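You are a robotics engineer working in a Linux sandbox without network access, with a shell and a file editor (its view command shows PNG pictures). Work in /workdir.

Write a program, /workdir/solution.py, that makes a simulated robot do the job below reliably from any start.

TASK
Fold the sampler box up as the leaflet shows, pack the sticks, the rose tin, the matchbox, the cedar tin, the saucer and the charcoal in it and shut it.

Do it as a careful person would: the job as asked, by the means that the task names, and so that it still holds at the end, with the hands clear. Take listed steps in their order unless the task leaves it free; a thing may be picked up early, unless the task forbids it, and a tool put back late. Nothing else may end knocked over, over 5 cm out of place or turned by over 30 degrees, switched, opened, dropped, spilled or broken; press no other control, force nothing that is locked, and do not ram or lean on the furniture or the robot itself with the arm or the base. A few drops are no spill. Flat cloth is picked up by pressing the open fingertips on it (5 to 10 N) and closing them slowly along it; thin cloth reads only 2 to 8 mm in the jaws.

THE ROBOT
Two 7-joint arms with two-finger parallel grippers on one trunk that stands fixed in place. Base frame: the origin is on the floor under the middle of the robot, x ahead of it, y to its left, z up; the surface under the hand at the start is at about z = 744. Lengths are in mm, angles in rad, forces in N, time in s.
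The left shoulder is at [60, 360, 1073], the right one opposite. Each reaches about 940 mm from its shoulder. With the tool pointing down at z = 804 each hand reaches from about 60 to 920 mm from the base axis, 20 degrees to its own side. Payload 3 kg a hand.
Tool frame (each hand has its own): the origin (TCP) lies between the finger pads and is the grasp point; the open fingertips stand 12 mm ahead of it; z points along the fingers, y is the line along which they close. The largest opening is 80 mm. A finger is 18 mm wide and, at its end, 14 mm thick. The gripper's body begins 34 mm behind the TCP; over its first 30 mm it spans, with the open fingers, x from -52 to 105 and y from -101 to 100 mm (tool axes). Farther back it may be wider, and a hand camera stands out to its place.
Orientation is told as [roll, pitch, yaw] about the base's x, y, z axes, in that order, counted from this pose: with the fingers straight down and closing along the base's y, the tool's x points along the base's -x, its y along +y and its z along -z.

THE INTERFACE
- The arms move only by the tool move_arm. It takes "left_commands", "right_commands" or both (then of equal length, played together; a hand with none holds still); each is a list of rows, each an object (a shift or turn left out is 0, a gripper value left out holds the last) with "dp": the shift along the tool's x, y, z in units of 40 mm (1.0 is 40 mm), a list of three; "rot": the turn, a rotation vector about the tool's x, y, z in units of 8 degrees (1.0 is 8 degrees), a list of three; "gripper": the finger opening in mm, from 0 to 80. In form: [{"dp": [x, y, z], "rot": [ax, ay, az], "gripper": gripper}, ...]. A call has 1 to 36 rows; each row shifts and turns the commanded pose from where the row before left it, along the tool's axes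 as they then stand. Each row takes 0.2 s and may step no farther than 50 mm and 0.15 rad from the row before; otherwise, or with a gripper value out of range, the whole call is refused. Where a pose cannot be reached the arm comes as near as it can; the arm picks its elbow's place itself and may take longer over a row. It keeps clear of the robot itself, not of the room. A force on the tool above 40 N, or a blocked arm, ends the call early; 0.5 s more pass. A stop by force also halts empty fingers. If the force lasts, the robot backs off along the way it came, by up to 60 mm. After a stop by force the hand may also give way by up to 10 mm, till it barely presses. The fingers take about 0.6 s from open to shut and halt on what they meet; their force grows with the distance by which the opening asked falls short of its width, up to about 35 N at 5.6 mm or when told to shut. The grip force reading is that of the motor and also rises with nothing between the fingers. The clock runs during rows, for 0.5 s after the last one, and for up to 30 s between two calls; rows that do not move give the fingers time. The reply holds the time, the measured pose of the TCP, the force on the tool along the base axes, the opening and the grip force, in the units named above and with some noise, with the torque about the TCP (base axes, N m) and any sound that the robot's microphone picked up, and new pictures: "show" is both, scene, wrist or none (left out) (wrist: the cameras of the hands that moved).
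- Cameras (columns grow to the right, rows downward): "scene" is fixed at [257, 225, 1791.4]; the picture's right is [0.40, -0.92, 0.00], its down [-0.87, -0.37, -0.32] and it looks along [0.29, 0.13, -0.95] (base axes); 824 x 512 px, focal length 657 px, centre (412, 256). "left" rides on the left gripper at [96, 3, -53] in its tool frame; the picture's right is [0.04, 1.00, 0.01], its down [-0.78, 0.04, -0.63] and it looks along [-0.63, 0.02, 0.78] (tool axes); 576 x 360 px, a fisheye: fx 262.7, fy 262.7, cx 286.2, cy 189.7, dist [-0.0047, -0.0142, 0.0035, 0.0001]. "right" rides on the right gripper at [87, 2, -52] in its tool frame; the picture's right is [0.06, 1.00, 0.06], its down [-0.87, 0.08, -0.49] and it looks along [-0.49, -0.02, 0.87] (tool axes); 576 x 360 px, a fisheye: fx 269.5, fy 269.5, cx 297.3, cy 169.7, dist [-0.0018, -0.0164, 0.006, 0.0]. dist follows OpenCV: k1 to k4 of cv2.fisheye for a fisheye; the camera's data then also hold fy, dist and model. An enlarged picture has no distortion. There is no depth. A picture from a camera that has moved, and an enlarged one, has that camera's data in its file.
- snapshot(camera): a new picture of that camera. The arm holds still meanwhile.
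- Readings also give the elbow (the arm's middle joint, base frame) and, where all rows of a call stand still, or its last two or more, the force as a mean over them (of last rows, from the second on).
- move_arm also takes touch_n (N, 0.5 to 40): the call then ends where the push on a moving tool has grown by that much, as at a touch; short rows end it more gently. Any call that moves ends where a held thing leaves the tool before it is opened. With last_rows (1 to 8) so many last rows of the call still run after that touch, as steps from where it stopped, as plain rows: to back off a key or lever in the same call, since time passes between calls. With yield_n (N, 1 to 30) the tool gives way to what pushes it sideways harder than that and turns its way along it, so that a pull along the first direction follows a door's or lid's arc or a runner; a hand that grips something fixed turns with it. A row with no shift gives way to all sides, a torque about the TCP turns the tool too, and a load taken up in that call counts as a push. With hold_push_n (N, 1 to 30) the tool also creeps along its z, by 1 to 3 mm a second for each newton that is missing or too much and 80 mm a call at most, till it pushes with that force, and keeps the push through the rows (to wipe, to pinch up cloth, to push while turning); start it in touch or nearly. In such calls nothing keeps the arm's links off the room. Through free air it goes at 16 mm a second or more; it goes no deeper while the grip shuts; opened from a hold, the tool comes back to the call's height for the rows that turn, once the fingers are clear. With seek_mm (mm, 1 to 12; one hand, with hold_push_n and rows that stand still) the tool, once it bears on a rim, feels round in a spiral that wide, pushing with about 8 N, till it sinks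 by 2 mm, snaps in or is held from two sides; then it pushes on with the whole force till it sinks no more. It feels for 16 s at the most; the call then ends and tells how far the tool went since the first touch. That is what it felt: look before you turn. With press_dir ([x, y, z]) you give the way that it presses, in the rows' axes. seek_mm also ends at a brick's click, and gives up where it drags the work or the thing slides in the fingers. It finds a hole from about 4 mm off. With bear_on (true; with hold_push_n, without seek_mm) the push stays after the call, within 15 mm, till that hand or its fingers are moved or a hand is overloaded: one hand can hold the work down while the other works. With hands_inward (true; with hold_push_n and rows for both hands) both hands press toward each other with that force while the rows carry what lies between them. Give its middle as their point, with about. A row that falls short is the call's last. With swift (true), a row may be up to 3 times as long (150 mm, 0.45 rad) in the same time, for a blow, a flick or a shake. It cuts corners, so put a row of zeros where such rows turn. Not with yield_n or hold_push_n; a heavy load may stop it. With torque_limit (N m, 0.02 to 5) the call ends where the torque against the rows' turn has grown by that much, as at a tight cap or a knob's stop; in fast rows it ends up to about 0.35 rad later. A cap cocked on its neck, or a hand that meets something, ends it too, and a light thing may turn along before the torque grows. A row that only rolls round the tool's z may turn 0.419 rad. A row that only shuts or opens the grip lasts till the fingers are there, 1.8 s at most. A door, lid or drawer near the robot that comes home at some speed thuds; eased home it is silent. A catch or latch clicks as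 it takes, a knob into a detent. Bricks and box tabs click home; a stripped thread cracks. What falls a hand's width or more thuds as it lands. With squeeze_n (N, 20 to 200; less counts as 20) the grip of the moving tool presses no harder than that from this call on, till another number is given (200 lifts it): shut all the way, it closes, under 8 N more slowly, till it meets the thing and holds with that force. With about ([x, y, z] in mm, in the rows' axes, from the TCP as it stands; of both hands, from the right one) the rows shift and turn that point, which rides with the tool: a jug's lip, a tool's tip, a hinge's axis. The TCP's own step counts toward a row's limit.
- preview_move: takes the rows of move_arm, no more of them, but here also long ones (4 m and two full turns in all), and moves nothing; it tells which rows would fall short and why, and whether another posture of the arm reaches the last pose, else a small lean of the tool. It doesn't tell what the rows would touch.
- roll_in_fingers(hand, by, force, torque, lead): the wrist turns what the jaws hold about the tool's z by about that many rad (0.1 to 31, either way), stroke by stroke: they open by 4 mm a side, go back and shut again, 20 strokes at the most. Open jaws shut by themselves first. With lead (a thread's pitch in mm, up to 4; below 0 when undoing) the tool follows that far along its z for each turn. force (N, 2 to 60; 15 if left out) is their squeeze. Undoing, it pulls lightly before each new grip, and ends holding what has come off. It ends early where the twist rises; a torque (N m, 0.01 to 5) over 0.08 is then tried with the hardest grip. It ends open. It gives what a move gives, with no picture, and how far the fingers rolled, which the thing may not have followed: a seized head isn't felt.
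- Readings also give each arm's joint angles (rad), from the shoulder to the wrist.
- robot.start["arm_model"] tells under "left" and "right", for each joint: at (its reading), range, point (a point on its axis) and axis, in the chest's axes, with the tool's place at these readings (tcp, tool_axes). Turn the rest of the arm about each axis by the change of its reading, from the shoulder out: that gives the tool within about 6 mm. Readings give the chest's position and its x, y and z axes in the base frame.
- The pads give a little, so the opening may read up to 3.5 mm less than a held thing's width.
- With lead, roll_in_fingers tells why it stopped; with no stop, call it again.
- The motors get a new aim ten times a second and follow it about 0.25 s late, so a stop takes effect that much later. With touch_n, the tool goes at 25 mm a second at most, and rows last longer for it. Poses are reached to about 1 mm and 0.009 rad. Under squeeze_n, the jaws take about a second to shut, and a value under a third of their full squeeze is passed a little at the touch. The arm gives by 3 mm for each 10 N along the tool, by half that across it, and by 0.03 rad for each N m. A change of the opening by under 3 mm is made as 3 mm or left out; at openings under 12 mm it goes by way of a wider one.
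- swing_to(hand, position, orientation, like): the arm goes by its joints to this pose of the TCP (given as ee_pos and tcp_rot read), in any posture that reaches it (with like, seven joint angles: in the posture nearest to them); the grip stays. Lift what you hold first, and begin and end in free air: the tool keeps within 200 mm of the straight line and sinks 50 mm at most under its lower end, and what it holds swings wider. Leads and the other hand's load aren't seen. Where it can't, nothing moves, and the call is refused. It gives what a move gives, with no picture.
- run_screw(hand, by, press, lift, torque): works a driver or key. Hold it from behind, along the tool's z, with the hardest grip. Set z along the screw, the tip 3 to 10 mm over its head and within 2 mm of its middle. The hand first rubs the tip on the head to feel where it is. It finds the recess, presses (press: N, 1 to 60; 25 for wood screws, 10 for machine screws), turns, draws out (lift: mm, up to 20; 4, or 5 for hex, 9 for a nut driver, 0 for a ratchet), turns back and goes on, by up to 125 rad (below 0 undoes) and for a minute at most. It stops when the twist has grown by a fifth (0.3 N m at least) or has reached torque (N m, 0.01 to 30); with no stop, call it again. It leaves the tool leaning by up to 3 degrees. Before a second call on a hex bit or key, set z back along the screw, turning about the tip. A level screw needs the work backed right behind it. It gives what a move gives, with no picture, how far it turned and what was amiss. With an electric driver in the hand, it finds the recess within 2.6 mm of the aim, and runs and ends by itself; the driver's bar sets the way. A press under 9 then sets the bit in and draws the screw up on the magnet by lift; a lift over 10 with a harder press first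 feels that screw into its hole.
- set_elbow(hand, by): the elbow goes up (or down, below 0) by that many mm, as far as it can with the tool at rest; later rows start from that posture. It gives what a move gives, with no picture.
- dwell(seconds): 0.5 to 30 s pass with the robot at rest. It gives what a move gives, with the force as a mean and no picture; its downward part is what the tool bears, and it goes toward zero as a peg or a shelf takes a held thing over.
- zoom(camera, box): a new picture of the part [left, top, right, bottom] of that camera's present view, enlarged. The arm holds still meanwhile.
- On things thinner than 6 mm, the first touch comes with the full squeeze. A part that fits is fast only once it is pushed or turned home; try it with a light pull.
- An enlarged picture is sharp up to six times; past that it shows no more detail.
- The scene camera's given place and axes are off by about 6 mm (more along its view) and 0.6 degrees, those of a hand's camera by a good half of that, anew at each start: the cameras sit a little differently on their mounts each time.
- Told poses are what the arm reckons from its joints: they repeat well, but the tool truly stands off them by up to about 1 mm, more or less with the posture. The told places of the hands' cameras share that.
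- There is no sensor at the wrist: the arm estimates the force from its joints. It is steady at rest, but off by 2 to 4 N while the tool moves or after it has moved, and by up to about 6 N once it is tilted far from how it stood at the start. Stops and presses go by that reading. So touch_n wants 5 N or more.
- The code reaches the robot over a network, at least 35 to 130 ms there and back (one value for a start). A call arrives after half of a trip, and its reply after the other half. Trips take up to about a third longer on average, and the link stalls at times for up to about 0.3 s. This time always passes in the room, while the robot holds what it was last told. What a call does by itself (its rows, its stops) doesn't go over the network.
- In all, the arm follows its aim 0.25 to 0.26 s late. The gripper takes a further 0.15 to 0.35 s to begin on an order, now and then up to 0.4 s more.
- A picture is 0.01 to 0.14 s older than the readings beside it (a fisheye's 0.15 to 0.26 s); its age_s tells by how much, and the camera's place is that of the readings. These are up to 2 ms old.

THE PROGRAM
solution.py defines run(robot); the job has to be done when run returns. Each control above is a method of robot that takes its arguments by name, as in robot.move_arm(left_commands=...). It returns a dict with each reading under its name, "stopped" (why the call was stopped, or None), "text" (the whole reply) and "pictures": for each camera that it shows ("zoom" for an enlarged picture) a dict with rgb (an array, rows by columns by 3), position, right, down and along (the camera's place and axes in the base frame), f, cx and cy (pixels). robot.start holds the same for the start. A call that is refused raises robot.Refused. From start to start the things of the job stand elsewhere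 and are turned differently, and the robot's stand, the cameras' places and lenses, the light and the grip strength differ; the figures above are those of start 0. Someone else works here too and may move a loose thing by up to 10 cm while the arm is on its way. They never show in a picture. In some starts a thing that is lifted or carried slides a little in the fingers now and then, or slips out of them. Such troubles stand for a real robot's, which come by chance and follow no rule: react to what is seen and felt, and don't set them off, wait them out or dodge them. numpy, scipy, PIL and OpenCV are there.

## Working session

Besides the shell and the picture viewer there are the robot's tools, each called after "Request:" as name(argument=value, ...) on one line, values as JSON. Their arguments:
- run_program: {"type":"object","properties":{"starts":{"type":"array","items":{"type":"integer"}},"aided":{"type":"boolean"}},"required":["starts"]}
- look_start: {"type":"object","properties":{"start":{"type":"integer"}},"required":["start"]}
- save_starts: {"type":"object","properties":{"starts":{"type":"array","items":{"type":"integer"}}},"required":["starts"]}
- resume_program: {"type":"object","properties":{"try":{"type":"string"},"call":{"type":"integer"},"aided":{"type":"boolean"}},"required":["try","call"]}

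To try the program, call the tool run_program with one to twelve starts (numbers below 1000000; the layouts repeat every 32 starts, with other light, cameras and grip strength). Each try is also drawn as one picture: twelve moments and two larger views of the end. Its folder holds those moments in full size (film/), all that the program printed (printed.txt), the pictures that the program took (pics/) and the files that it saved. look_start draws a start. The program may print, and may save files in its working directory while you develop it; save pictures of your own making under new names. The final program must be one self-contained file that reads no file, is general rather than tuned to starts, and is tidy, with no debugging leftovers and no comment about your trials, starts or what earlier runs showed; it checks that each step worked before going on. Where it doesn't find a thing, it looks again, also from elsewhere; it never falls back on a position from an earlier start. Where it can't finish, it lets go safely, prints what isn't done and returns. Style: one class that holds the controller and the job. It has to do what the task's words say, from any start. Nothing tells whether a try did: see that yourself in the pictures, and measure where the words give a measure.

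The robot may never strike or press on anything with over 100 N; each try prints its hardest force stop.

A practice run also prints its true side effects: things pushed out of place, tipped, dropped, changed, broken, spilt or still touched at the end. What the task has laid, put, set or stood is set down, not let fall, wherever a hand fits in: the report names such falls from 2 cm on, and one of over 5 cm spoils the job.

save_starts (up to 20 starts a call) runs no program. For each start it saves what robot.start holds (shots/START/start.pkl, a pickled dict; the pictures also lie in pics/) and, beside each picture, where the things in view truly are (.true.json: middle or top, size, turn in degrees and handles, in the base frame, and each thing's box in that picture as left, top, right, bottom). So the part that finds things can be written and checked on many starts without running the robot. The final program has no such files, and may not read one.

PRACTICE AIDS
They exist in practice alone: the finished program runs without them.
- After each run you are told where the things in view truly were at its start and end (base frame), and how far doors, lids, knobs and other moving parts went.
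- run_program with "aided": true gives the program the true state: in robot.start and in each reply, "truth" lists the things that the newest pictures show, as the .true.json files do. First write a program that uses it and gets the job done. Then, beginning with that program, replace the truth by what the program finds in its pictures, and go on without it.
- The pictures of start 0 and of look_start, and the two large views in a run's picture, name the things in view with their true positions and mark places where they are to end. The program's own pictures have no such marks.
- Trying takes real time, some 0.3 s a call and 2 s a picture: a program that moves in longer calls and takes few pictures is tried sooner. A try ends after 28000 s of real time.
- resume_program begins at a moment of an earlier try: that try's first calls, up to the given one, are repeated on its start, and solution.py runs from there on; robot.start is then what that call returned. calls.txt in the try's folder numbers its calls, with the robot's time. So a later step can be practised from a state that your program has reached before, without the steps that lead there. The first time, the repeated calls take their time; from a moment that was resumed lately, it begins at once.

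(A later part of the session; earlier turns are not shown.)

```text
truly, at the start (base frame, mm): sampler box middle [635.0, -20.0, 747.0], turned -4.0 degrees; sticks middle [550.0, -409.0, 756.0], turned -29.0 degrees; sampler box inside top [635.0, -18.0, 749.0], turned -4.0 degrees; rose tin middle [682.0, -443.0, 757.0], turned 38.0 degrees; matchbox middle [483.0, -472.0, 754.0], turned -109.0 degrees; cedar tin middle [712.0, -346.0, 757.0], turned 123.0 degrees; saucer middle [565.0, -300.0, 754.0], turned -157.0 degrees; charcoal middle [839.0, -440.0, 756.0], turned 105.0 degrees; sampler box left side middle [524.0, -12.0, 747.0], turned to 0.0 degrees (shut 90.0, open 0.0); sampler box left back ear middle [532.0, 99.0, 747.0], turned to 0.0 degrees (shut 90.0, open 0.0); sampler box back wall middle [643.0, 91.0, 747.0], turned to -0.0 degrees (shut 90.0, open 0.0); sampler box left front ear middle [516.0, -124.0, 747.0], turned to -0.0 degrees (shut 90.0, open 0.0); sampler box front wall middle [627.0, -131.0, 747.0], turned to -0.0 degrees (shut 90.0, open 0.0); sampler box right side middle [746.0, -27.0, 747.0], turned to 0.0 degrees (shut 90.0, open 0.0); sampler box wall top middle [625.0, -158.0, 747.0], turned to -0.0 degrees (shut 90.0, open 0.0); sampler box left lid wing middle [550.0, 208.0, 747.0], turned to 0.0 degrees (shut 90.0, open 0.0)
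truly, at the end (base frame, mm): sampler box wall top middle [538.0, -178.0, 797.0], turned to 88.5 degrees (shut 90.0, open 0.0); sampler box left front ear middle [481.0, -168.0, 772.0], turned to 89.6 degrees (shut 90.0, open 0.0); sampler box front wall middle [537.0, -181.0, 772.0], turned to 89.4 degrees (shut 90.0, open 0.0); sampler box inner wall middle [538.0, -174.0, 773.0], turned to 90.7 degrees (shut 90.0, open 0.0); sampler box lid flap middle [539.0, -170.0, 770.0], turned to 85.0 degrees (shut 90.0, open 0.0); sampler box left side middle [466.0, -81.0, 772.0], turned to 89.6 degrees (shut 90.0, open 0.0); sampler box lid middle [553.0, -89.0, 793.0], turned to 94.7 degrees (shut 90.0, open 0.0); sampler box left lid wing middle [472.0, -78.0, 774.0], turned to 92.5 degrees (shut 90.0, open 0.0); green leaf bowl middle [625.0, 468.0, 761.0], turned -119.0 degrees; sampler box right side middle [637.0, -111.0, 772.0], turned to 89.6 degrees (shut 90.0, open 0.0); sampler box left back ear middle [508.0, -4.0, 772.0], turned to 89.5 degrees (shut 90.0, open 0.0); sampler box back wall middle [567.0, -9.0, 772.0], turned to 87.6 degrees (shut 90.0, open 0.0); yellow leaf bowl middle [717.0, 453.0, 761.0], turned -84.0 degrees
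truly, parts that move: sampler box left side turns from 90 (shut) to 0 (open) degrees: 0 at the start, 0 to 132.2 on the way, 89.6 at the end; sampler box left back ear turns from 90 (shut) to 0 (open) degrees: 0 at the start, 0 to 90.9 on the way, 89.5 at the end; sampler box back wall turns from 90 (shut) to 0 (open) degrees: -0 at the start, -2.5 to 90.5 on the way, 87.6 at the end; sampler box left front ear turns from 90 (shut) to 0 (open) degrees: -0 at the start, -0 to 108.4 on the way, 89.6 at the end; sampler box front wall turns from 90 (shut) to 0 (open) degrees: -0 at the start, -0.1 to 91.1 on the way, 89.4 at the end; sampler box right side turns from 90 (shut) to 0 (open) degrees: 0 at the start, 0 to 134.7 on the way, 89.6 at the end; sampler box wall top turns from 90 (shut) to 0 (open) degrees: -0 at the start, -0 to 98.7 on the way, 88.5 at the end; sampler box left lid wing turns from 90 (shut) to 0 (open) degrees: 0 at the start, 0 to 172 on the way, 92.5 at the end

start 246: the program ran to its end; ended at 882 s after 581 calls; force stops 1, the hardest at 67 N; side effects: none; picture: runs/093_start246/film.png
truly, at the start (base frame, mm): sampler box middle [486.0, 349.0, 745.0], turned 44.0 degrees; sticks middle [644.0, 44.0, 753.0], turned 113.0 degrees; sampler box inside top [485.0, 350.0, 746.0], turned 44.0 degrees; rose tin middle [891.0, 227.0, 754.0], turned 49.0 degrees; matchbox middle [795.0, 66.0, 751.0], turned -48.0 degrees; cedar tin middle [567.0, -2.0, 754.0], turned -19.0 degrees; saucer middle [777.0, 210.0, 751.0], turned 104.0 degrees; charcoal middle [686.0, 164.0, 753.0], turned 143.0 degrees; sampler box right side middle [566.0, 426.0, 745.0], turned to 0.0 degrees (shut 90.0, open 0.0); sampler box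 right front ear middle [644.0, 345.0, 745.0], turned to -0.0 degrees (shut 90.0, open 0.0); box leaflet middle [712.0, 518.0, 876.0], turned -58.0 degrees; sampler box front wall middle [563.0, 269.0, 745.0], turned to -0.0 degrees (shut 90.0, open 0.0); sampler box wall top middle [582.0, 249.0, 745.0], turned to -0.0 degrees (shut 90.0, open 0.0); sampler box inner wall middle [602.0, 229.0, 745.0], turned to -0.0 degrees (shut 90.0, open 0.0); sampler box right back ear middle [489.0, 506.0, 745.0], turned to 0.0 degrees (shut 90.0, open 0.0); sampler box back wall middle [408.0, 429.0, 745.0], turned to -0.0 degrees (shut 90.0, open 0.0)
truly, at the end (base frame, mm): sampler box back wall middle [545.0, 322.0, 769.0], turned to 87.6 degrees (shut 90.0, open 0.0); sampler box left back ear middle [497.0, 287.0, 769.0], turned to 89.5 degrees (shut 90.0, open 0.0); box leaflet middle [721.0, 520.0, 876.0], turned -58.0 degrees; yellow leaf bowl middle [231.0, 817.0, 758.0], turned -43.0 degrees; sampler box lid middle [587.0, 253.0, 790.0], turned to 94.7 degrees (shut 90.0, open 0.0); pink leaf bowl middle [303.0, 863.0, 758.0], turned -93.0 degrees; sampler box left lid wing middle [519.0, 209.0, 771.0], turned to 91.0 degrees (shut 90.0, open 0.0); sampler box left side middle [517.0, 202.0, 769.0], turned to 89.6 degrees (shut 90.0, open 0.0); sampler box right side middle [665.0, 292.0, 769.0], turned to 89.6 degrees (shut 90.0, open 0.0); sampler box left front ear middle [585.0, 146.0, 769.0], turned to 89.6 degrees (shut 90.0, open 0.0)
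truly, parts that move: sampler box right side turns from 90 (shut) to 0 (open) degrees: 0 at the start, 0 to 134.5 on the way, 89.6 at the end; sampler box right front ear turns from 90 (shut) to 0 (open) degrees: -0 at the start, -0.4 to 90.1 on the way, 89.6 at the end; sampler box front wall turns from 90 (shut) to 0 (open) degrees: -0 at the start, -0 to 90.6 on the way, 89.4 at the end; sampler box wall top turns from 90 (shut) to 0 (open) degrees: -0 at the start, -0 to 98.8 on the way, 89.1 at the end; sampler box inner wall turns from 90 (shut) to 0 (open) degrees: -0 at the start, -0 to 108.1 on the way, 90 at the end; sampler box right back ear turns from 90 (shut) to 0 (open) degrees: 0 at the start, -0.4 to 90.1 on the way, 89.5 at the end; sampler box back wall turns from 90 (shut) to 0 (open) degrees: -0 at the start, -2.5 to 90.5 on the way, 87.6 at the end; sampler box right lid wing turns from 90 (shut) to 0 (open) degrees: 0 at the start, 0 to 172 on the way, 93.5 at the end
pack the rose tin something slipped out of the fingers
pack the matchbox the left arm was stopped on its way

start 225: the program ran to its end; ended at 785 s after 534 calls; force stops 0; side effects: none; picture: runs/093_start225/film.png
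truly, at the start (base frame, mm): sampler box middle [647.0, -2.0, 736.0], turned 7.0 degrees; sticks middle [604.0, -395.0, 744.0], turned -86.0 degrees; sampler box inside top [647.0, 0.0, 737.0], turned 7.0 degrees; rose tin middle [692.0, -256.0, 745.0], turned -1.0 degrees; matchbox middle [768.0, -254.0, 742.0], turned 21.0 degrees; cedar tin middle [909.0, -230.0, 745.0], turned -18.0 degrees; saucer middle [818.0, -310.0, 743.0], turned 98.0 degrees; charcoal middle [626.0, -246.0, 744.0], turned 111.0 degrees; sampler box left side middle [537.0, -15.0, 736.0], turned to 0.0 degrees (shut 90.0, open 0.0); sampler box left back ear middle [524.0, 95.0, 736.0], turned to 0.0 degrees (shut 90.0, open 0.0); sampler box back wall middle [634.0, 109.0, 736.0], turned to -0.0 degrees (shut 90.0, open 0.0); sampler box left front ear middle [551.0, -127.0, 736.0], turned to -0.0 degrees (shut 90.0, open 0.0); sampler box front wall middle [661.0, -112.0, 736.0], turned to -0.0 degrees (shut 90.0, open 0.0); sampler box right side middle [758.0, 11.0, 736.0], turned to 0.0 degrees (shut 90.0, open 0.0); sampler box left lid wing middle [521.0, 205.0, 736.0], turned to 0.0 degrees (shut 90.0, open 0.0); sampler box wall top middle [664.0, -140.0, 736.0], turned to -0.0 degrees (shut 90.0, open 0.0)
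truly, at the end (base frame, mm): sampler box left front ear middle [546.0, -97.0, 761.0], turned to 89.6 degrees (shut 90.0, open 0.0); sampler box wall top middle [603.0, -93.0, 785.0], turned to 88.6 degrees (shut 90.0, open 0.0); sampler box front wall middle [603.0, -96.0, 761.0], turned to 89.4 degrees (shut 90.0, open 0.0); sampler box inner wall middle [603.0, -89.0, 761.0], turned to 90.6 degrees (shut 90.0, open 0.0); sampler box left side middle [511.0, -16.0, 761.0], turned to 89.6 degrees (shut 90.0, open 0.0); sampler box left lid wing middle [516.0, -11.0, 762.0], turned to 92.7 degrees (shut 90.0, open 0.0); sampler box lid middle [597.0, -3.0, 782.0], turned to 94.7 degrees (shut 90.0, open 0.0); pink leaf bowl middle [711.0, 564.0, 749.0], turned -120.0 degrees; sampler box left back ear middle [532.0, 69.0, 761.0], turned to 89.5 degrees (shut 90.0, open 0.0); sampler box right side middle [684.0, -3.0, 761.0], turned to 89.6 degrees (shut 90.0, open 0.0)
truly, parts that move: sampler box left side turns from 90 (shut) to 0 (open) degrees: 0 at the start, 0 to 133.2 on the way, 89.6 at the end; sampler box left back ear turns from 90 (shut) to 0 (open) degrees: 0 at the start, -0.1 to 91.2 on the way, 89.5 at the end; sampler box back wall turns from 90 (shut) to 0 (open) degrees: -0 at the start, -2.3 to 90.5 on the way, 87.6 at the end; sampler box left front ear turns from 90 (shut) to 0 (open) degrees: -0 at the start, -0 to 109 on the way, 89.6 at the end; sampler box front wall turns from 90 (shut) to 0 (open) degrees: -0 at the start, -0 to 91.2 on the way, 89.4 at the end; sampler box right side turns from 90 (shut) to 0 (open) degrees: 0 at the start, 0 to 134.5 on the way, 89.6 at the end; sampler box left lid wing turns from 90 (shut) to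 0 (open) degrees: 0 at the start, 0 to 172 on the way, 92.7 at the end; sampler box wall top turns from 90 (shut) to 0 (open) degrees: -0 at the start, -0.1 to 98.9 on the way, 88.6 at the end
pack the sticks the sticks is not held by its middle

start 227: the program ran to its end; ended at 933 s after 625 calls; force stops 4, the hardest at 61 N; side effects: sampler lid is still touched; picture: runs/093_start227/film.png
truly, at the start (base frame, mm): sampler box middle [411.0, 17.0, 733.0], turned -2.0 degrees; sticks middle [441.0, -325.0, 741.0], turned -124.0 degrees; sampler box inside top [411.0, 19.0, 734.0], turned -2.0 degrees; rose tin middle [621.0, -443.0, 742.0], turned -10.0 degrees; matchbox middle [635.0, -351.0, 739.0], turned 47.0 degrees; cedar tin middle [318.0, -318.0, 742.0], turned 91.0 degrees; saucer middle [295.0, -252.0, 740.0], turned 175.0 degrees; charcoal middle [549.0, -322.0, 741.0], turned -64.0 degrees; box leaflet middle [688.0, -54.0, 864.0], turned -98.0 degrees; sampler box right side middle [522.0, 13.0, 733.0], turned to 0.0 degrees (shut 90.0, open 0.0); sampler box right back ear middle [526.0, 123.0, 733.0], turned to 0.0 degrees (shut 90.0, open 0.0); sampler box right front ear middle [518.0, -100.0, 733.0], turned to -0.0 degrees (shut 90.0, open 0.0); sampler box back wall middle [415.0, 128.0, 733.0], turned to -0.0 degrees (shut 90.0, open 0.0); sampler box front wall middle [407.0, -94.0, 733.0], turned to -0.0 degrees (shut 90.0, open 0.0); sampler box wall top middle [406.0, -122.0, 733.0], turned to -0.0 degrees (shut 90.0, open 0.0); sampler box right lid wing middle [520.0, 233.0, 733.0], turned to 0.0 degrees (shut 90.0, open 0.0)
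truly, at the end (base frame, mm): sampler box middle [419.0, -312.0, 733.0], turned -11.0 degrees; sticks middle [428.0, -251.0, 744.0], turned 169.0 degrees; sampler box inside top [419.0, -311.0, 734.0], turned -11.0 degrees; rose tin middle [367.0, -296.0, 745.0], turned -20.0 degrees; matchbox middle [468.0, -307.0, 742.0], turned 130.0 degrees; cedar tin middle [414.0, -312.0, 745.0], turned 1.0 degrees; saucer middle [381.0, -352.0, 743.0], turned 152.0 degrees; sampler box lid middle [420.0, -306.0, 779.0], turned to 94.3 degrees (shut 90.0, open 0.0); sampler box back wall middle [435.0, -226.0, 758.0], turned to 88.0 degrees (shut 90.0, open 0.0); sampler box left lid wing middle [340.0, -293.0, 760.0], turned to 93.3 degrees (shut 90.0, open 0.0); sampler box left side middle [334.0, -296.0, 758.0], turned to 89.7 degrees (shut 90.0, open 0.0); sampler box right back ear middle [492.0, -241.0, 758.0], turned to 89.8 degrees (shut 90.0, open 0.0); sampler box left back ear middle [376.0, -219.0, 758.0], turned to 89.6 degrees (shut 90.0, open 0.0); sampler box wall top middle [404.0, -394.0, 782.0], turned to 93.8 degrees (shut 90.0, open 0.0); sampler box lid flap middle [405.0, -387.0, 755.0], turned to 83.9 degrees (shut 90.0, open 0.0); sampler box left front ear middle [347.0, -384.0, 758.0], turned to 89.6 degrees (shut 90.0, open 0.0)
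truly, parts that move: sampler box right side turns from 90 (shut) to 0 (open) degrees: 0 at the start, 0 to 134.7 on the way, 89.7 at the end; sampler box right back ear turns from 90 (shut) to 0 (open) degrees: 0 at the start, -0.5 to 90.3 on the way, 89.8 at the end; sampler box right front ear turns from 90 (shut) to 0 (open) degrees: -0 at the start, -0.5 to 91.5 on the way, 89.6 at the end; sampler box back wall turns from 90 (shut) to 0 (open) degrees: -0 at the start, -2.4 to 90.5 on the way, 88 at the end; sampler box front wall turns from 90 (shut) to 0 (open) degrees: -0 at the start, -0 to 90.6 on the way, 89.5 at the end; sampler box wall top turns from 90 (shut) to 0 (open) degrees: -0 at the start, -0 to 98.8 on the way, 93.8 at the end; sampler box right lid wing turns from 90 (shut) to 0 (open) degrees: 0 at the start, 0 to 172 on the way, 91.2 at the end; sampler box lid turns from 90 (shut) to 0 (open) degrees: 0 at the start, 0 to 94.8 on the way, 94.3 at the end
shut the lid the lid does not stay shut
shut the lid stopped in row 24 (left hand): the force on the tool passed its limit at 47 N (the readings are from after the stop) (hand on the other arm); the commanded pose is now the measured one
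shut the lid stopped in row 22 (left hand): the force on the tool passed its limit at 51 N (the readings are from after the stop); the commanded pose is now the measured one
shut the lid stopped in row 22 (left hand): the force on the tool passed its limit at 50 N (the readings are from after the stop); the commanded pose is now the measured one
shut the lid stopped in row 23 (left hand): the force on the tool passed its limit at 61 N (the readings are from after the stop); the commanded pose is now the measured one

start 232: the program ran to its end; ended at 723 s after 502 calls; force stops 0; side effects: none; picture: runs/093_start232/film.png
truly, at the start (base frame, mm): sampler box middle [533.0, 7.0, 740.0], turned 16.0 degrees; sticks middle [522.0, -416.0, 748.0], turned 84.0 degrees; sampler box inside top [533.0, 8.0, 741.0], turned 16.0 degrees; rose tin middle [646.0, -214.0, 749.0], turned -161.0 degrees; matchbox middle [627.0, -310.0, 746.0], turned -39.0 degrees; cedar tin middle [568.0, -229.0, 749.0], turned -52.0 degrees; saucer middle [816.0, -260.0, 747.0], turned -5.0 degrees; charcoal middle [829.0, -384.0, 748.0], turned 150.0 degrees; box leaflet middle [830.0, 47.0, 871.0], turned -87.0 degrees; sampler box right back ear middle [609.0, 144.0, 740.0], turned to 0.0 degrees (shut 90.0, open 0.0); sampler box right side middle [640.0, 38.0, 740.0], turned to 0.0 degrees (shut 90.0, open 0.0); sampler box right lid wing middle [569.0, 247.0, 740.0], turned to 0.0 degrees (shut 90.0, open 0.0); sampler box back wall middle [503.0, 114.0, 740.0], turned to -0.0 degrees (shut 90.0, open 0.0); sampler box right front ear middle [671.0, -70.0, 740.0], turned to -0.0 degrees (shut 90.0, open 0.0); sampler box lid middle [473.0, 216.0,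 740.0], turned to 0.0 degrees (shut 90.0, open 0.0); sampler box front wall middle [564.0, -100.0, 740.0], turned to -0.0 degrees (shut 90.0, open 0.0)
truly, at the end (base frame, mm): sampler box inside top [488.0, -23.0, 741.0], turned 2.0 degrees; green leaf bowl middle [462.0, 538.0, 753.0], turned -107.0 degrees; sampler box wall top middle [491.0, -108.0, 789.0], turned to 87.4 degrees (shut 90.0, open 0.0); yellow leaf bowl middle [555.0, 543.0, 753.0], turned -72.0 degrees; sampler box left front ear middle [434.0, -110.0, 765.0], turned to 89.6 degrees (shut 90.0, open 0.0); sampler box front wall middle [491.0, -111.0, 765.0], turned to 89.4 degrees (shut 90.0, open 0.0); sampler box inner wall middle [491.0, -104.0, 765.0], turned to 91.8 degrees (shut 90.0, open 0.0); sampler box lid flap middle [491.0, -99.0, 762.0], turned to 84.9 degrees (shut 90.0, open 0.0); pink leaf bowl middle [640.0, 548.0, 753.0], turned -122.0 degrees; sampler box lid middle [488.0, -17.0, 786.0], turned to 94.7 degrees (shut 90.0, open 0.0); blue pond dish middle [582.0, 715.0, 753.0], turned -87.0 degrees; sampler box left side middle [401.0, -28.0, 765.0], turned to 89.6 degrees (shut 90.0, open 0.0); sampler box left lid wing middle [407.0, -23.0, 767.0], turned to 93.3 degrees (shut 90.0, open 0.0); sampler box right side middle [574.0, -21.0, 765.0], turned to 89.6 degrees (shut 90.0, open 0.0); sampler box left back ear middle [425.0, 57.0, 765.0], turned to 89.5 degrees (shut 90.0, open 0.0); sampler box back wall middle [484.0, 63.0, 765.0], turned to 87.6 degrees (shut 90.0, open 0.0)
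truly, parts that move: sampler box right back ear turns from 90 (shut) to 0 (open) degrees: 0 at the start, -0.2 to 90.7 on the way, 89.5 at the end; sampler box right side turns from 90 (shut) to 0 (open) degrees: 0 at the start, 0 to 134.4 on the way, 89.6 at the end; sampler box right lid wing turns from 90 (shut) to 0 (open) degrees: 0 at the start, 0 to 172 on the way, 92.6 at the end; sampler box back wall turns from 90 (shut) to 0 (open) degrees: -0 at the start, -2.4 to 90.5 on the way, 87.6 at the end; sampler box right front ear turns from 90 (shut) to 0 (open) degrees: -0 at the start, -0.1 to 105.6 on the way, 89.6 at the end; sampler box lid turns from 90 (shut) to 0 (open) degrees: 0 at the start, 0 to 94.7 on the way, 94.7 at the end; sampler box front wall turns from 90 (shut) to 0 (open) degrees: -0 at the start, -0.1 to 91.2 on the way, 89.4 at the end; sampler box left lid wing turns from 90 (shut) to 0 (open) degrees: 0 at the start, 0 to 172 on the way, 93.3 at the end

start 237: the program ran to its end; ended at 752 s after 511 calls; force stops 1, the hardest at 48 N; side effects: none; picture: runs/093_start237/film.png
truly, at the start (base frame, mm): sampler box middle [523.0, 68.0, 743.0], turned 6.0 degrees; sticks middle [540.0, -236.0, 752.0], turned 82.0 degrees; sampler box inside top [523.0, 70.0, 745.0], turned 6.0 degrees; rose tin middle [461.0, -243.0, 753.0], turned 53.0 degrees; matchbox middle [767.0, -218.0, 750.0], turned 65.0 degrees; cedar tin middle [608.0, -287.0, 753.0], turned -16.0 degrees; saucer middle [559.0, -356.0, 750.0], turned 43.0 degrees; charcoal middle [729.0, -320.0, 752.0], turned -134.0 degrees; sampler box left side middle [413.0, 56.0, 743.0], turned to 0.0 degrees (shut 90.0, open 0.0); sampler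 box left back ear middle [401.0, 166.0, 743.0], turned to 0.0 degrees (shut 90.0, open 0.0); sampler box left front ear middle [425.0, -56.0, 743.0], turned to -0.0 degrees (shut 90.0, open 0.0); sampler box back wall middle [511.0, 179.0, 743.0], turned to -0.0 degrees (shut 90.0, open 0.0); sampler box front wall middle [535.0, -42.0, 743.0], turned to -0.0 degrees (shut 90.0, open 0.0); sampler box wall top middle [538.0, -70.0, 743.0], turned to -0.0 degrees (shut 90.0, open 0.0); sampler box inner wall middle [541.0, -97.0, 743.0], turned to 0.0 degrees (shut 90.0, open 0.0); sampler box left lid wing middle [398.0, 276.0, 743.0], turned to 0.0 degrees (shut 90.0, open 0.0)
truly, at the end (base frame, mm): sampler box middle [523.0, 11.0, 743.0], turned 3.0 degrees; sampler box inside top [523.0, 12.0, 745.0], turned 3.0 degrees; sampler box wall top middle [527.0, -73.0, 793.0], turned to 82.6 degrees (shut 90.0, open 0.0); sampler box left front ear middle [469.0, -75.0, 768.0], turned to 89.6 degrees (shut 90.0, open 0.0); sampler box front wall middle [527.0, -76.0, 768.0], turned to 89.5 degrees (shut 90.0, open 0.0); sampler box inner wall middle [527.0, -69.0, 769.0], turned to 96.5 degrees (shut 90.0, open 0.0); sampler box left side middle [436.0, 7.0, 768.0], turned to 89.6 degrees (shut 90.0, open 0.0); sampler box left lid wing middle [442.0, 12.0, 770.0], turned to 94.0 degrees (shut 90.0, open 0.0); sampler box lid middle [522.0, 18.0, 789.0], turned to 94.7 degrees (shut 90.0, open 0.0); sampler box right side middle [609.0, 15.0, 768.0], turned to 89.6 degrees (shut 90.0, open 0.0); burner leaflet middle [726.0, 771.0, 874.0], turned -87.0 degrees; sampler box left back ear middle [460.0, 91.0, 768.0], turned to 89.7 degrees (shut 90.0, open 0.0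)
truly, parts that move: sampler box left side turns from 90 (shut) to 0 (open) degrees: 0 at the start, 0 to 133.3 on the way, 89.6 at the end; sampler box left back ear turns from 90 (shut) to 0 (open) degrees: 0 at the start, 0 to 90.3 on the way, 89.7 at the end; sampler box left front ear turns from 90 (shut) to 0 (open) degrees: -0 at the start, -0 to 107.3 on the way, 89.6 at the end; sampler box back wall turns from 90 (shut) to 0 (open) degrees: -0 at the start, -2.5 to 90.5 on the way, 87.6 at the end; sampler box front wall turns from 90 (shut) to 0 (open) degrees: -0 at the start, -0.1 to 90.6 on the way, 89.5 at the end; sampler box wall top turns from 90 (shut) to 0 (open) degrees: -0 at the start, -0 to 99 on the way, 82.6 at the end; sampler box inner wall turns from 90 (shut) to 0 (open) degrees: 0 at the start, 0 to 108 on the way, 96.5 at the end; sampler box left lid wing turns from 90 (shut) to 0 (open) degrees: 0 at the start, 0 to 172 on the way, 94 at the end
pack the cedar tin the cedar tin is not between the fingers

start 238: the program ran to its end; ended at 792 s after 526 calls; force stops 0; side effects: none; picture: runs/093_start238/film.png
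truly, at the start (base frame, mm): sampler box middle [650.0, 24.0, 739.0], turned 9.0 degrees; sticks middle [616.0, -324.0, 747.0], turned 104.0 degrees; sampler box inside top [649.0, 25.0, 740.0], turned 9.0 degrees; rose tin middle [762.0, -265.0, 748.0], turned 24.0 degrees; matchbox middle [750.0, -364.0, 745.0], turned 101.0 degrees; cedar tin middle [850.0, -270.0, 748.0], turned 123.0 degrees; saucer middle [553.0, -238.0, 746.0], turned -167.0 degrees; charcoal middle [625.0, -203.0, 747.0], turned -168.0 degrees; sampler box back wall middle [633.0, 133.0, 739.0], turned to -0.0 degrees (shut 90.0, open 0.0); sampler box right back ear middle [742.0, 150.0, 739.0], turned to 0.0 degrees (shut 90.0, open 0.0); sampler box lid middle [616.0, 238.0, 739.0], turned to 0.0 degrees (shut 90.0, open 0.0); sampler box left back ear middle [523.0, 116.0, 739.0], turned to 0.0 degrees (shut 90.0, open 0.0); box leaflet middle [898.0, 94.0, 870.0], turned -88.0 degrees; sampler box right side middle [760.0, 41.0, 739.0], turned to 0.0 degrees (shut 90.0, open 0.0); sampler box right lid wing middle [716.0, 257.0, 739.0], turned to 0.0 degrees (shut 90.0, open 0.0); sampler box left side middle [540.0, 6.0, 739.0], turned to 0.0 degrees (shut 90.0, open 0.0)
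truly, at the end (base frame, mm): sampler box left front ear middle [520.0, -67.0, 764.0], turned to 89.6 degrees (shut 90.0, open 0.0); sampler box wall top middle [578.0, -65.0, 788.0], turned to 88.7 degrees (shut 90.0, open 0.0); yellow leaf bowl middle [632.0, 594.0, 752.0], turned -73.0 degrees; sampler box front wall middle [578.0, -69.0, 764.0], turned to 89.4 degrees (shut 90.0, open 0.0); sampler box inner wall middle [578.0, -61.0, 764.0], turned to 90.4 degrees (shut 90.0, open 0.0); sampler box left side middle [488.0, 15.0, 764.0], turned to 89.6 degrees (shut 90.0, open 0.0); sampler box left lid wing middle [494.0, 20.0, 765.0], turned to 93.2 degrees (shut 90.0, open 0.0); sampler box lid middle [574.0, 25.0, 785.0], turned to 94.7 degrees (shut 90.0, open 0.0); pink leaf bowl middle [717.0, 598.0, 752.0], turned -123.0 degrees; blue pond dish middle [661.0, 766.0, 752.0], turned -88.0 degrees; sampler box right side middle [661.0, 21.0, 764.0], turned to 89.6 degrees (shut 90.0, open 0.0)
truly, parts that move: sampler box back wall turns from 90 (shut) to 0 (open) degrees: -0 at the start, -2.5 to 90.5 on the way, 87.6 at the end; sampler box right back ear turns from 90 (shut) to 0 (open) degrees: 0 at the start, -0.2 to 90.1 on the way, 89.6 at the end; sampler box lid turns from 90 (shut) to 0 (open) degrees: 0 at the start, 0 to 94.7 on the way, 94.7 at the end; sampler box left back ear turns from 90 (shut) to 0 (open) degrees: 0 at the start, 0 to 90.8 on the way, 89.6 at the end; sampler box right side turns from 90 (shut) to 0 (open) degrees: 0 at the start, 0 to 134.4 on the way, 89.6 at the end; sampler box right lid wing turns from 90 (shut) to 0 (open) degrees: 0 at the start, 0 to 172 on the way, 92.9 at the end; sampler box left side turns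 from 90 (shut) to 0 (open) degrees: 0 at the start, 0 to 134 on the way, 89.6 at the end; sampler box left lid wing turns from 90 (shut) to 0 (open) degrees: 0 at the start, 0 to 172 on the way, 93.2 at the end
pack the matchbox a finger met something beside the matchbox

start 253: the program ran to its end; ended at 748 s after 513 calls; force stops 1, the hardest at 42 N; side effects: none; picture: runs/093_start253/film.png
truly, at the start (base frame, mm): sampler box middle [600.0, 104.0, 741.0], turned 1.0 degrees; sticks middle [500.0, -322.0, 749.0], turned 76.0 degrees; sampler box inside top [599.0, 105.0, 742.0], turned 1.0 degrees; rose tin middle [665.0, -247.0, 750.0], turned 126.0 degrees; matchbox middle [631.0, -160.0, 747.0], turned -161.0 degrees; cedar tin middle [601.0, -445.0, 750.0], turned -141.0 degrees; saucer middle [660.0, -328.0, 748.0], turned -27.0 degrees; charcoal middle [600.0, -289.0, 749.0], turned 71.0 degrees; sampler box left side middle [488.0, 101.0, 741.0], turned to 0.0 degrees (shut 90.0, open 0.0); sampler box left front ear middle [491.0, -11.0, 741.0], turned to -0.0 degrees (shut 90.0, open 0.0); sampler box front wall middle [602.0, -8.0, 741.0], turned to -0.0 degrees (shut 90.0, open 0.0); sampler box wall top middle [603.0, -36.0, 741.0], turned to -0.0 degrees (shut 90.0, open 0.0); sampler box inner wall middle [604.0, -63.0, 741.0], turned to 0.0 degrees (shut 90.0, open 0.0); sampler box left back ear middle [486.0, 212.0, 741.0], turned to 0.0 degrees (shut 90.0, open 0.0); sampler box back wall middle [597.0, 215.0, 741.0], turned to -0.0 degrees (shut 90.0, open 0.0); sampler box right side middle [711.0, 106.0, 741.0], turned to 0.0 degrees (shut 90.0, open 0.0)
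truly, at the end (base frame, mm): sampler box middle [517.0, -64.0, 741.0], turned -6.0 degrees; sampler box wall top middle [508.0, -147.0, 790.0], turned to 81.9 degrees (shut 90.0, open 0.0); sampler box left front ear middle [451.0, -141.0, 766.0], turned to 89.6 degrees (shut 90.0, open 0.0); sampler box front wall middle [508.0, -151.0, 766.0], turned to 89.5 degrees (shut 90.0, open 0.0); sampler box inner wall middle [509.0, -144.0, 767.0], turned to 97.2 degrees (shut 90.0, open 0.0); green leaf bowl middle [564.0, 523.0, 754.0], turned -116.0 degrees; sampler box lid middle [518.0, -57.0, 787.0], turned to 94.7 degrees (shut 90.0, open 0.0); sampler box left side middle [431.0, -55.0, 766.0], turned to 89.6 degrees (shut 90.0, open 0.0); sampler box left lid wing middle [437.0, -51.0, 767.0], turned to 93.0 degrees (shut 90.0, open 0.0); yellow leaf bowl middle [657.0, 513.0, 754.0], turned -81.0 degrees; sampler box right side middle [603.0, -73.0, 766.0], turned to 89.6 degrees (shut 90.0, open 0.0); sampler box left back ear middle [467.0, 25.0, 766.0], turned to 89.5 degrees (shut 90.0, open 0.0); sampler box back wall middle [526.0, 23.0, 766.0], turned to 87.6 degrees (shut 90.0, open 0.0); blue pond dish middle [710.0, 678.0, 754.0], turned -96.0 degrees; pink leaf bowl middle [742.0, 504.0, 754.0], turned -131.0 degrees
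truly, parts that move: sampler box left side turns from 90 (shut) to 0 (open) degrees: 0 at the start, 0 to 133.2 on the way, 89.6 at the end; sampler box left front ear turns from 90 (shut) to 0 (open) degrees: -0 at the start, -0 to 108.6 on the way, 89.6 at the end; sampler box front wall turns from 90 (shut) to 0 (open) degrees: -0 at the start, -0 to 90.7 on the way, 89.5 at the end; sampler box wall top turns from 90 (shut) to 0 (open) degrees: -0 at the start, -0 to 98.8 on the way, 81.9 at the end; sampler box inner wall turns from 90 (shut) to 0 (open) degrees: 0 at the start, 0 to 108.4 on the way, 97.2 at the end; sampler box left back ear turns from 90 (shut) to 0 (open) degrees: 0 at the start, 0 to 90 on the way, 89.5 at the end; sampler box back wall turns from 90 (shut) to 0 (open) degrees: -0 at the start, -2.5 to 90.5 on the way, 87.6 at the end; sampler box right side turns from 90 (shut) to 0 (open) degrees: 0 at the start, 0 to 135 on the way, 89.6 at the end
clear space the matchbox is not between the fingers

start 230: the program ran to its end; ended at 915 s after 572 calls; force stops 1, the hardest at 40 N; side effects: none; picture: runs/093_start230/film.png
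truly, at the start (base frame, mm): sampler box middle [524.0, -10.0, 745.0], turned 2.0 degrees; sticks middle [482.0, -478.0, 753.0], turned -178.0 degrees; sampler box inside top [524.0, -8.0, 746.0], turned 2.0 degrees; rose tin middle [663.0, -419.0, 754.0], turned 162.0 degrees; matchbox middle [527.0, -397.0, 751.0], turned -48.0 degrees; cedar tin middle [364.0, -544.0, 754.0], turned 70.0 degrees; saucer middle [662.0, -510.0, 751.0], turned -17.0 degrees; charcoal middle [462.0, -356.0, 753.0], turned -76.0 degrees; sampler box front wall middle [529.0, -121.0, 745.0], turned to -0.0 degrees (shut 90.0, open 0.0); sampler box left front ear middle [418.0, -126.0, 745.0], turned to -0.0 degrees (shut 90.0, open 0.0); sampler box wall top middle [530.0, -149.0, 745.0], turned to -0.0 degrees (shut 90.0, open 0.0); sampler box left side middle [413.0, -14.0, 745.0], turned to 0.0 degrees (shut 90.0, open 0.0); sampler box inner wall middle [531.0, -176.0, 745.0], turned to -0.0 degrees (shut 90.0, open 0.0); sampler box right front ear middle [639.0, -118.0, 745.0], turned to -0.0 degrees (shut 90.0, open 0.0); sampler box right side middle [635.0, -6.0, 745.0], turned to 0.0 degrees (shut 90.0, open 0.0); sampler box back wall middle [520.0, 101.0, 745.0], turned to -0.0 degrees (shut 90.0, open 0.0)
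truly, at the end (base frame, mm): sampler box middle [450.0, -107.0, 745.0], turned -9.0 degrees; sampler box inside top [450.0, -106.0, 746.0], turned -9.0 degrees; sampler box wall top middle [437.0, -190.0, 794.0], turned to 88.4 degrees (shut 90.0, open 0.0); sampler box front wall middle [437.0, -193.0, 769.0], turned to 89.4 degrees (shut 90.0, open 0.0); sampler box inner wall middle [438.0, -186.0, 770.0], turned to 90.8 degrees (shut 90.0, open 0.0); sampler box lid flap middle [439.0, -182.0, 767.0], turned to 85.0 degrees (shut 90.0, open 0.0); sampler box left front ear middle [381.0, -181.0, 769.0], turned to 89.6 degrees (shut 90.0, open 0.0); sampler box lid middle [451.0, -100.0, 790.0], turned to 94.7 degrees (shut 90.0, open 0.0); sampler box right side middle [536.0, -121.0, 769.0], turned to 89.6 degrees (shut 90.0, open 0.0); green leaf bowl middle [523.0, 410.0, 758.0], turned -118.0 degrees; sampler box left lid wing middle [370.0, -90.0, 771.0], turned to 91.7 degrees (shut 90.0, open 0.0); sampler box left side middle [365.0, -94.0, 769.0], turned to 89.6 degrees (shut 90.0, open 0.0); sampler box back wall middle [464.0, -21.0, 769.0], turned to 87.6 degrees (shut 90.0, open 0.0); yellow leaf bowl middle [615.0, 397.0, 758.0], turned -83.0 degrees; sampler box left back ear middle [404.0, -16.0, 769.0], turned to 89.6 degrees (shut 90.0, open 0.0); blue pond dish middle [674.0, 560.0, 758.0], turned -98.0 degrees
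truly, parts that move: sampler box front wall turns from 90 (shut) to 0 (open) degrees: -0 at the start, -0.2 to 91 on the way, 89.4 at the end; sampler box left front ear turns from 90 (shut) to 0 (open) degrees: -0 at the start, -0 to 108 on the way, 89.6 at the end; sampler box wall top turns from 90 (shut) to 0 (open) degrees: -0 at the start, -0.1 to 98.9 on the way, 88.4 at the end; sampler box left side turns from 90 (shut) to 0 (open) degrees: 0 at the start, 0 to 132.7 on the way, 89.6 at the end; sampler box inner wall turns from 90 (shut) to 0 (open) degrees: -0 at the start, -0 to 108.8 on the way, 90.8 at the end; sampler box right front ear turns from 90 (shut) to 0 (open) degrees: -0 at the start, -0.4 to 101 on the way, 89.6 at the end; sampler box right side turns from 90 (shut) to 0 (open) degrees: 0 at the start, 0 to 134.6 on the way, 89.6 at the end; sampler box back wall turns from 90 (shut) to 0 (open) degrees: -0 at the start, -2.5 to 90.5 on the way, 87.6 at the end
fold the near wing stopped in row 3 (right hand): the force on the tool passed its limit at 40 N (the readings are from after the stop); the commanded pose is now the measured one
pack the rose tin something slipped out of the fingers
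pack the cedar tin a finger met something beside the cedar tin
```

```bash
cd /workdir; CUT=150 dev/sm 12; grep -h 'passed its limit\|DRIFT' runs/093_start{237,253,246,230}/log.txt | cut -c1-250;  sed -n '/== shut_lid/,$p' runs/093_start227/log.txt | cut -c1-170 | head -42
```

```text
## runs/093_start224 == pack_sticks MARK 326 811s
  pack_sticks 326  the sticks is not between the fingers [('pack', 1910), ('carry', 1835), ('take', 1856), ('close_on', 1036)]
  pack_sticks 326  no hand can bring the sticks into the box [('pack', 1912)]
  pack_sticks 326  no hand can bring the sticks into the box [('pack', 1912)]
  pack_sticks 326  no hand can bring the sticks into the box [('pack', 1912)]
  pack_sticks 326  no hand can bring the sticks into the box [('pack', 1912)]
  pack_sticks 326 !! FAIL RuntimeError('gave up') []
## runs/093_start225 == END MARK 534 1059s
  pack_sticks 309  the sticks is not held by its middle [('pack', 1901), ('carry', 1835), ('take', 1859)]
## runs/093_start227 == shut_lid MARK 487 989s
  shut_lid 487  the lid does not stay shut [('shut_lid', 1990)]
  shut_lid 487  stopped in row 24 (left hand): the force on the tool passed its limit at 47 N (the readings are from after the stop) (hand on the othe
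  shut_lid 487  stopped in row 22 (left hand): the force on the tool passed its limit at 51 N (the readings are from after the stop); the commanded po
  shut_lid 487  stopped in row 22 (left hand): the force on the tool passed its limit at 50 N (the readings are from after the stop); the commanded po
  shut_lid 487  stopped in row 23 (left hand): the force on the tool passed its limit at 61 N (the readings are from after the stop); the commanded po
  shut_lid 487 !! FAIL RuntimeError('gave up') []
## runs/093_start228 == END MARK 571 1139s
  pack_cedar_tin 418  something slipped out of the fingers [('pack', 1901), ('carry', 1841), ('go', 1016), ('move', 986)]
## runs/093_start230 == END MARK 572 1175s
  fold_near_wing 239  stopped in row 3 (right hand): the force on the tool passed its limit at 40 N (the readings are from after the stop); the comman
  pack_rose_tin 339  something slipped out of the fingers [('pack', 1901), ('carry', 1839), ('go', 1016), ('move', 986)]
  pack_cedar_tin 416  a finger met something beside the cedar tin [('pack', 1901), ('carry', 1835), ('take', 1855)]
## runs/093_start232 == END MARK 502 1004s
## runs/093_start237 == END MARK 511 1021s
  pack_cedar_tin 380  the cedar tin is not between the fingers [('pack', 1901), ('carry', 1835), ('take', 1856), ('close_on', 1036)]
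## runs/093_start238 == END MARK 526 1093s
  pack_matchbox 356  a finger met something beside the matchbox [('pack', 1901), ('carry', 1835), ('take', 1855)]
## runs/093_start240 == END MARK 533 1073s
  pack_charcoal 443  something slipped out of the fingers [('pack', 1901), ('carry', 1841), ('go', 1016), ('move', 986)]
## runs/093_start245 == END MARK 482 1017s
## runs/093_start246 == END MARK 581 1183s
  pack_rose_tin 347  something slipped out of the fingers [('pack', 1910), ('carry', 1839), ('go', 1016), ('move', 986)]
  pack_matchbox 423  the left arm was stopped on its way [('pack', 1901), ('carry', 1824), ('reach_for', 1814), ('travel', 1074)]
## runs/093_start253 == END MARK 513 1053s
  clear_space 27  the matchbox is not between the fingers [('clear_space', 1889), ('carry', 1835), ('take', 1856), ('close_on', 1036)]
  ! DRIFT #138 r [0.661, 0.372, 0.051, 2.337, 0.618, 0.326, -1.501] pred [1.82, 0.5, -0.89, 2.66, -0.36, -0.1, -0.22] got [1.824, 0.504, -0.867, 2.667, -0.225, -0.112, -0.328]
  ! DRIFT #303 l [0.918, 0.661, -0.904, 2.56, 0.464, 0.426, 0.18] pred [0.81, -0.21, -1.24, 2.72, -0.45, 0.5, 0.54] got [0.899, -0.145, -1.295, 2.724, -0.319, 0.476, 0.449]
  ! #426 ['stopped (left hand): the force on the tool passed its limit at 67 N (the readings are from after the stop); the commanded pose is now the measured one']
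  ! DRIFT #132 r [0.7, 0.318, -0.115, 2.428, 0.822, 0.312, -1.606] pred [1.81, 0.49, -0.94, 2.74, -0.16, -0.1, -0.29] got [1.824, 0.501, -0.923, 2.742, -0.037, -0.106, -0.379]
!! SETBACK stopped in row 3 (right hand): the force on the tool passed its limit at 40 N (the readings are from after the stop); the commanded pose is now the me [('stand_up', 1597), ('shift_tray', 1534), ('go', 1016), ('move', 992)]
== shut_lid MARK 487 989s
    m #488 shut_lid:5 r[32 -42 148] F[1 0 1] w37.1 c467
    m #489 travel r[-25 -78 153] F[1 2 -0] w37.1 [-0.6 -0.2 1.0 2.8 1.7 0.8 -2.5] [97 -300 1392]
    m #490 shut_lid:6 r[-25 -78 97] F[1 2 1] w59.9 c628
    m #491 travel l[16 357 149] F[-0 -2 -0] w79.6 [0.6 0.1 -0.5 2.5 0.7 0.8 -0.7] [166 341 1381]
    m #492 shut_lid:8 l[15 358 149] F[-0 -2 -0] w13.9 c410
  L #494 shut_lid:9 0.80 mv[-1 0 0] err[0.4 0.6 -0.3] y0.4
    m #495 shut_lid:11 r[-25 -78 63] F[1 1 1] w59.9 c415
    m #496 shut_lid:12 r[-25 -79 58] F[1 1 21] w59.9 c417
    m #497 shut_lid:13 l[15 358 28] F[1 -2 0] w13.9 r[-24 -78 58] F[1 0 22] w59.9 c407
    m #498 shut_lid:14 l[14 329 25] F[0 1 -1] w13.9 r[-24 -78 58] F[1 0 22] w59.9 c379
    m #499 shut_lid:15 l[14 46 188] F[-1 -3 0] w59.9 r[-24 -78 58] F[1 0 22] w59.9 c135
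    m #500 shut_lid:16 l[15 55 80] F[0 -5 0] w79.9 r[-24 -78 58] F[1 0 21] w59.9 c160
    m #501 shut_lid:17 l[15 63 71] F[0 -3 3] w79.9 r[-24 -78 58] F[1 0 21] w59.9 c168
  L #503 shut_lid:18 0.89 mv[-0 0 0] err[0.6 0.4 -0.3] y0.3 BW=92 lid=50
    m #504 shut_lid:20 r[-25 -81 60] F[1 1 0] w59.9 c170
    m #505 shut_lid:21 r[-0 -136 83] F[1 2 -1] w59.9 c227
    m #506 shut_lid:22 l[15 54 54] F[-0 -1 1] w79.9 c199
    m #507 shut_lid:23 r[-0 -100 108] F[1 1 0] w59.9 c161
  L #509 shut_lid:24 0.61 mv[0 -1 -0] err[-0.4 -0.0 -0.3] y0.5 lid=69
    m #510 shut_lid:25 r[0 -73 83] F[2 -4 2] w59.9 c139
    m #511 shut_lid:26 l[16 55 41] F[-0 2 5] w79.9 r[0 -79 61] F[1 -1 1] w59.9 c135
    m #512 shut_lid:28 r[-0 -136 83] F[2 2 -1] w59.9 c182
    m #513 shut_lid:29 l[16 55 44] F[-7 2 29] w79.9 c167
    m #514 shut_lid:30 l[15 58 54] F[2 0 1] w79.7 c156
    m #515 shut_lid:31 l[15 52 124] F[-1 -2 -2] w79.9 c168
  L #517 shut_lid:32 0.94 mv[0 -0 -0] err[-0.5 0.1 -0.3] y-0.3 BW=87 lid=86 flap=84(91)
!! SETBACK the lid does not stay shut [('shut_lid', 1990)]
  L #520 setback  err[-0.5 0.1 -0.3] y-0.3
    m #522 let_go:10 l[14 67 166] F[1 -3 -0] w79.9 c172
    m #523 let_go:10 r[-0 -169 113] F[2 0 -0] w59.9 c207
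    m #524 review:5 l[15 67 258] F[-0 -2 -2] w79.9 c197
    m #525 travel l[-20 230 270] F[1 -2 0] w79.9 [1.6 -0.6 -1.1 2.5 -0.6 1.1 -0.8] [143 503 1354]
    m #526 review:5 r[-0 -169 262] F[1 1 -0] w59.9 c378
    m #527 travel r[-20 -110 270] F[1 -1 -0] w59.9 [0.6 -0.4 -0.0 2.7 -0.0 0.9 -0.9] [18 -390 1395]
    m #528 review:6 l[-20 230 270] F[1 -1 0] w79.9 r[-20 -110 270] F[1 -1 -0] w79.9 c228
  L #530 review:7 0.89 mv[-0 -0 0] err[-0.4 0.3 -0.3] y-0.3 flap=88(91) FWg=91
    m #531 travel l[-126 605 238] F[2 -3 0] w79.9 [0.6 -0.7 -1.1 2.6 -0.8 1.0 0.1] [-50 525 1332]
    m #532 travel r[-25 -78 152] F[0 1 0] w79.9 [-0.6 -0.2 1.0 2.8 1.7 0.8 -2.5] [95 -299 1392]
    m #533 shut_lid:6 r[-25 -78 97] F[1 1 1] w59.9 c630
    m #534 travel l[15 357 149] F[1 -0 1] w79.9 [0.6 0.1 -0.5 2.5 0.7 0.8 -0.7] [166 341 1381]
    m #535 shut_lid:8 l[15 357 149] F[1 -0 1] w14.6 c410
```

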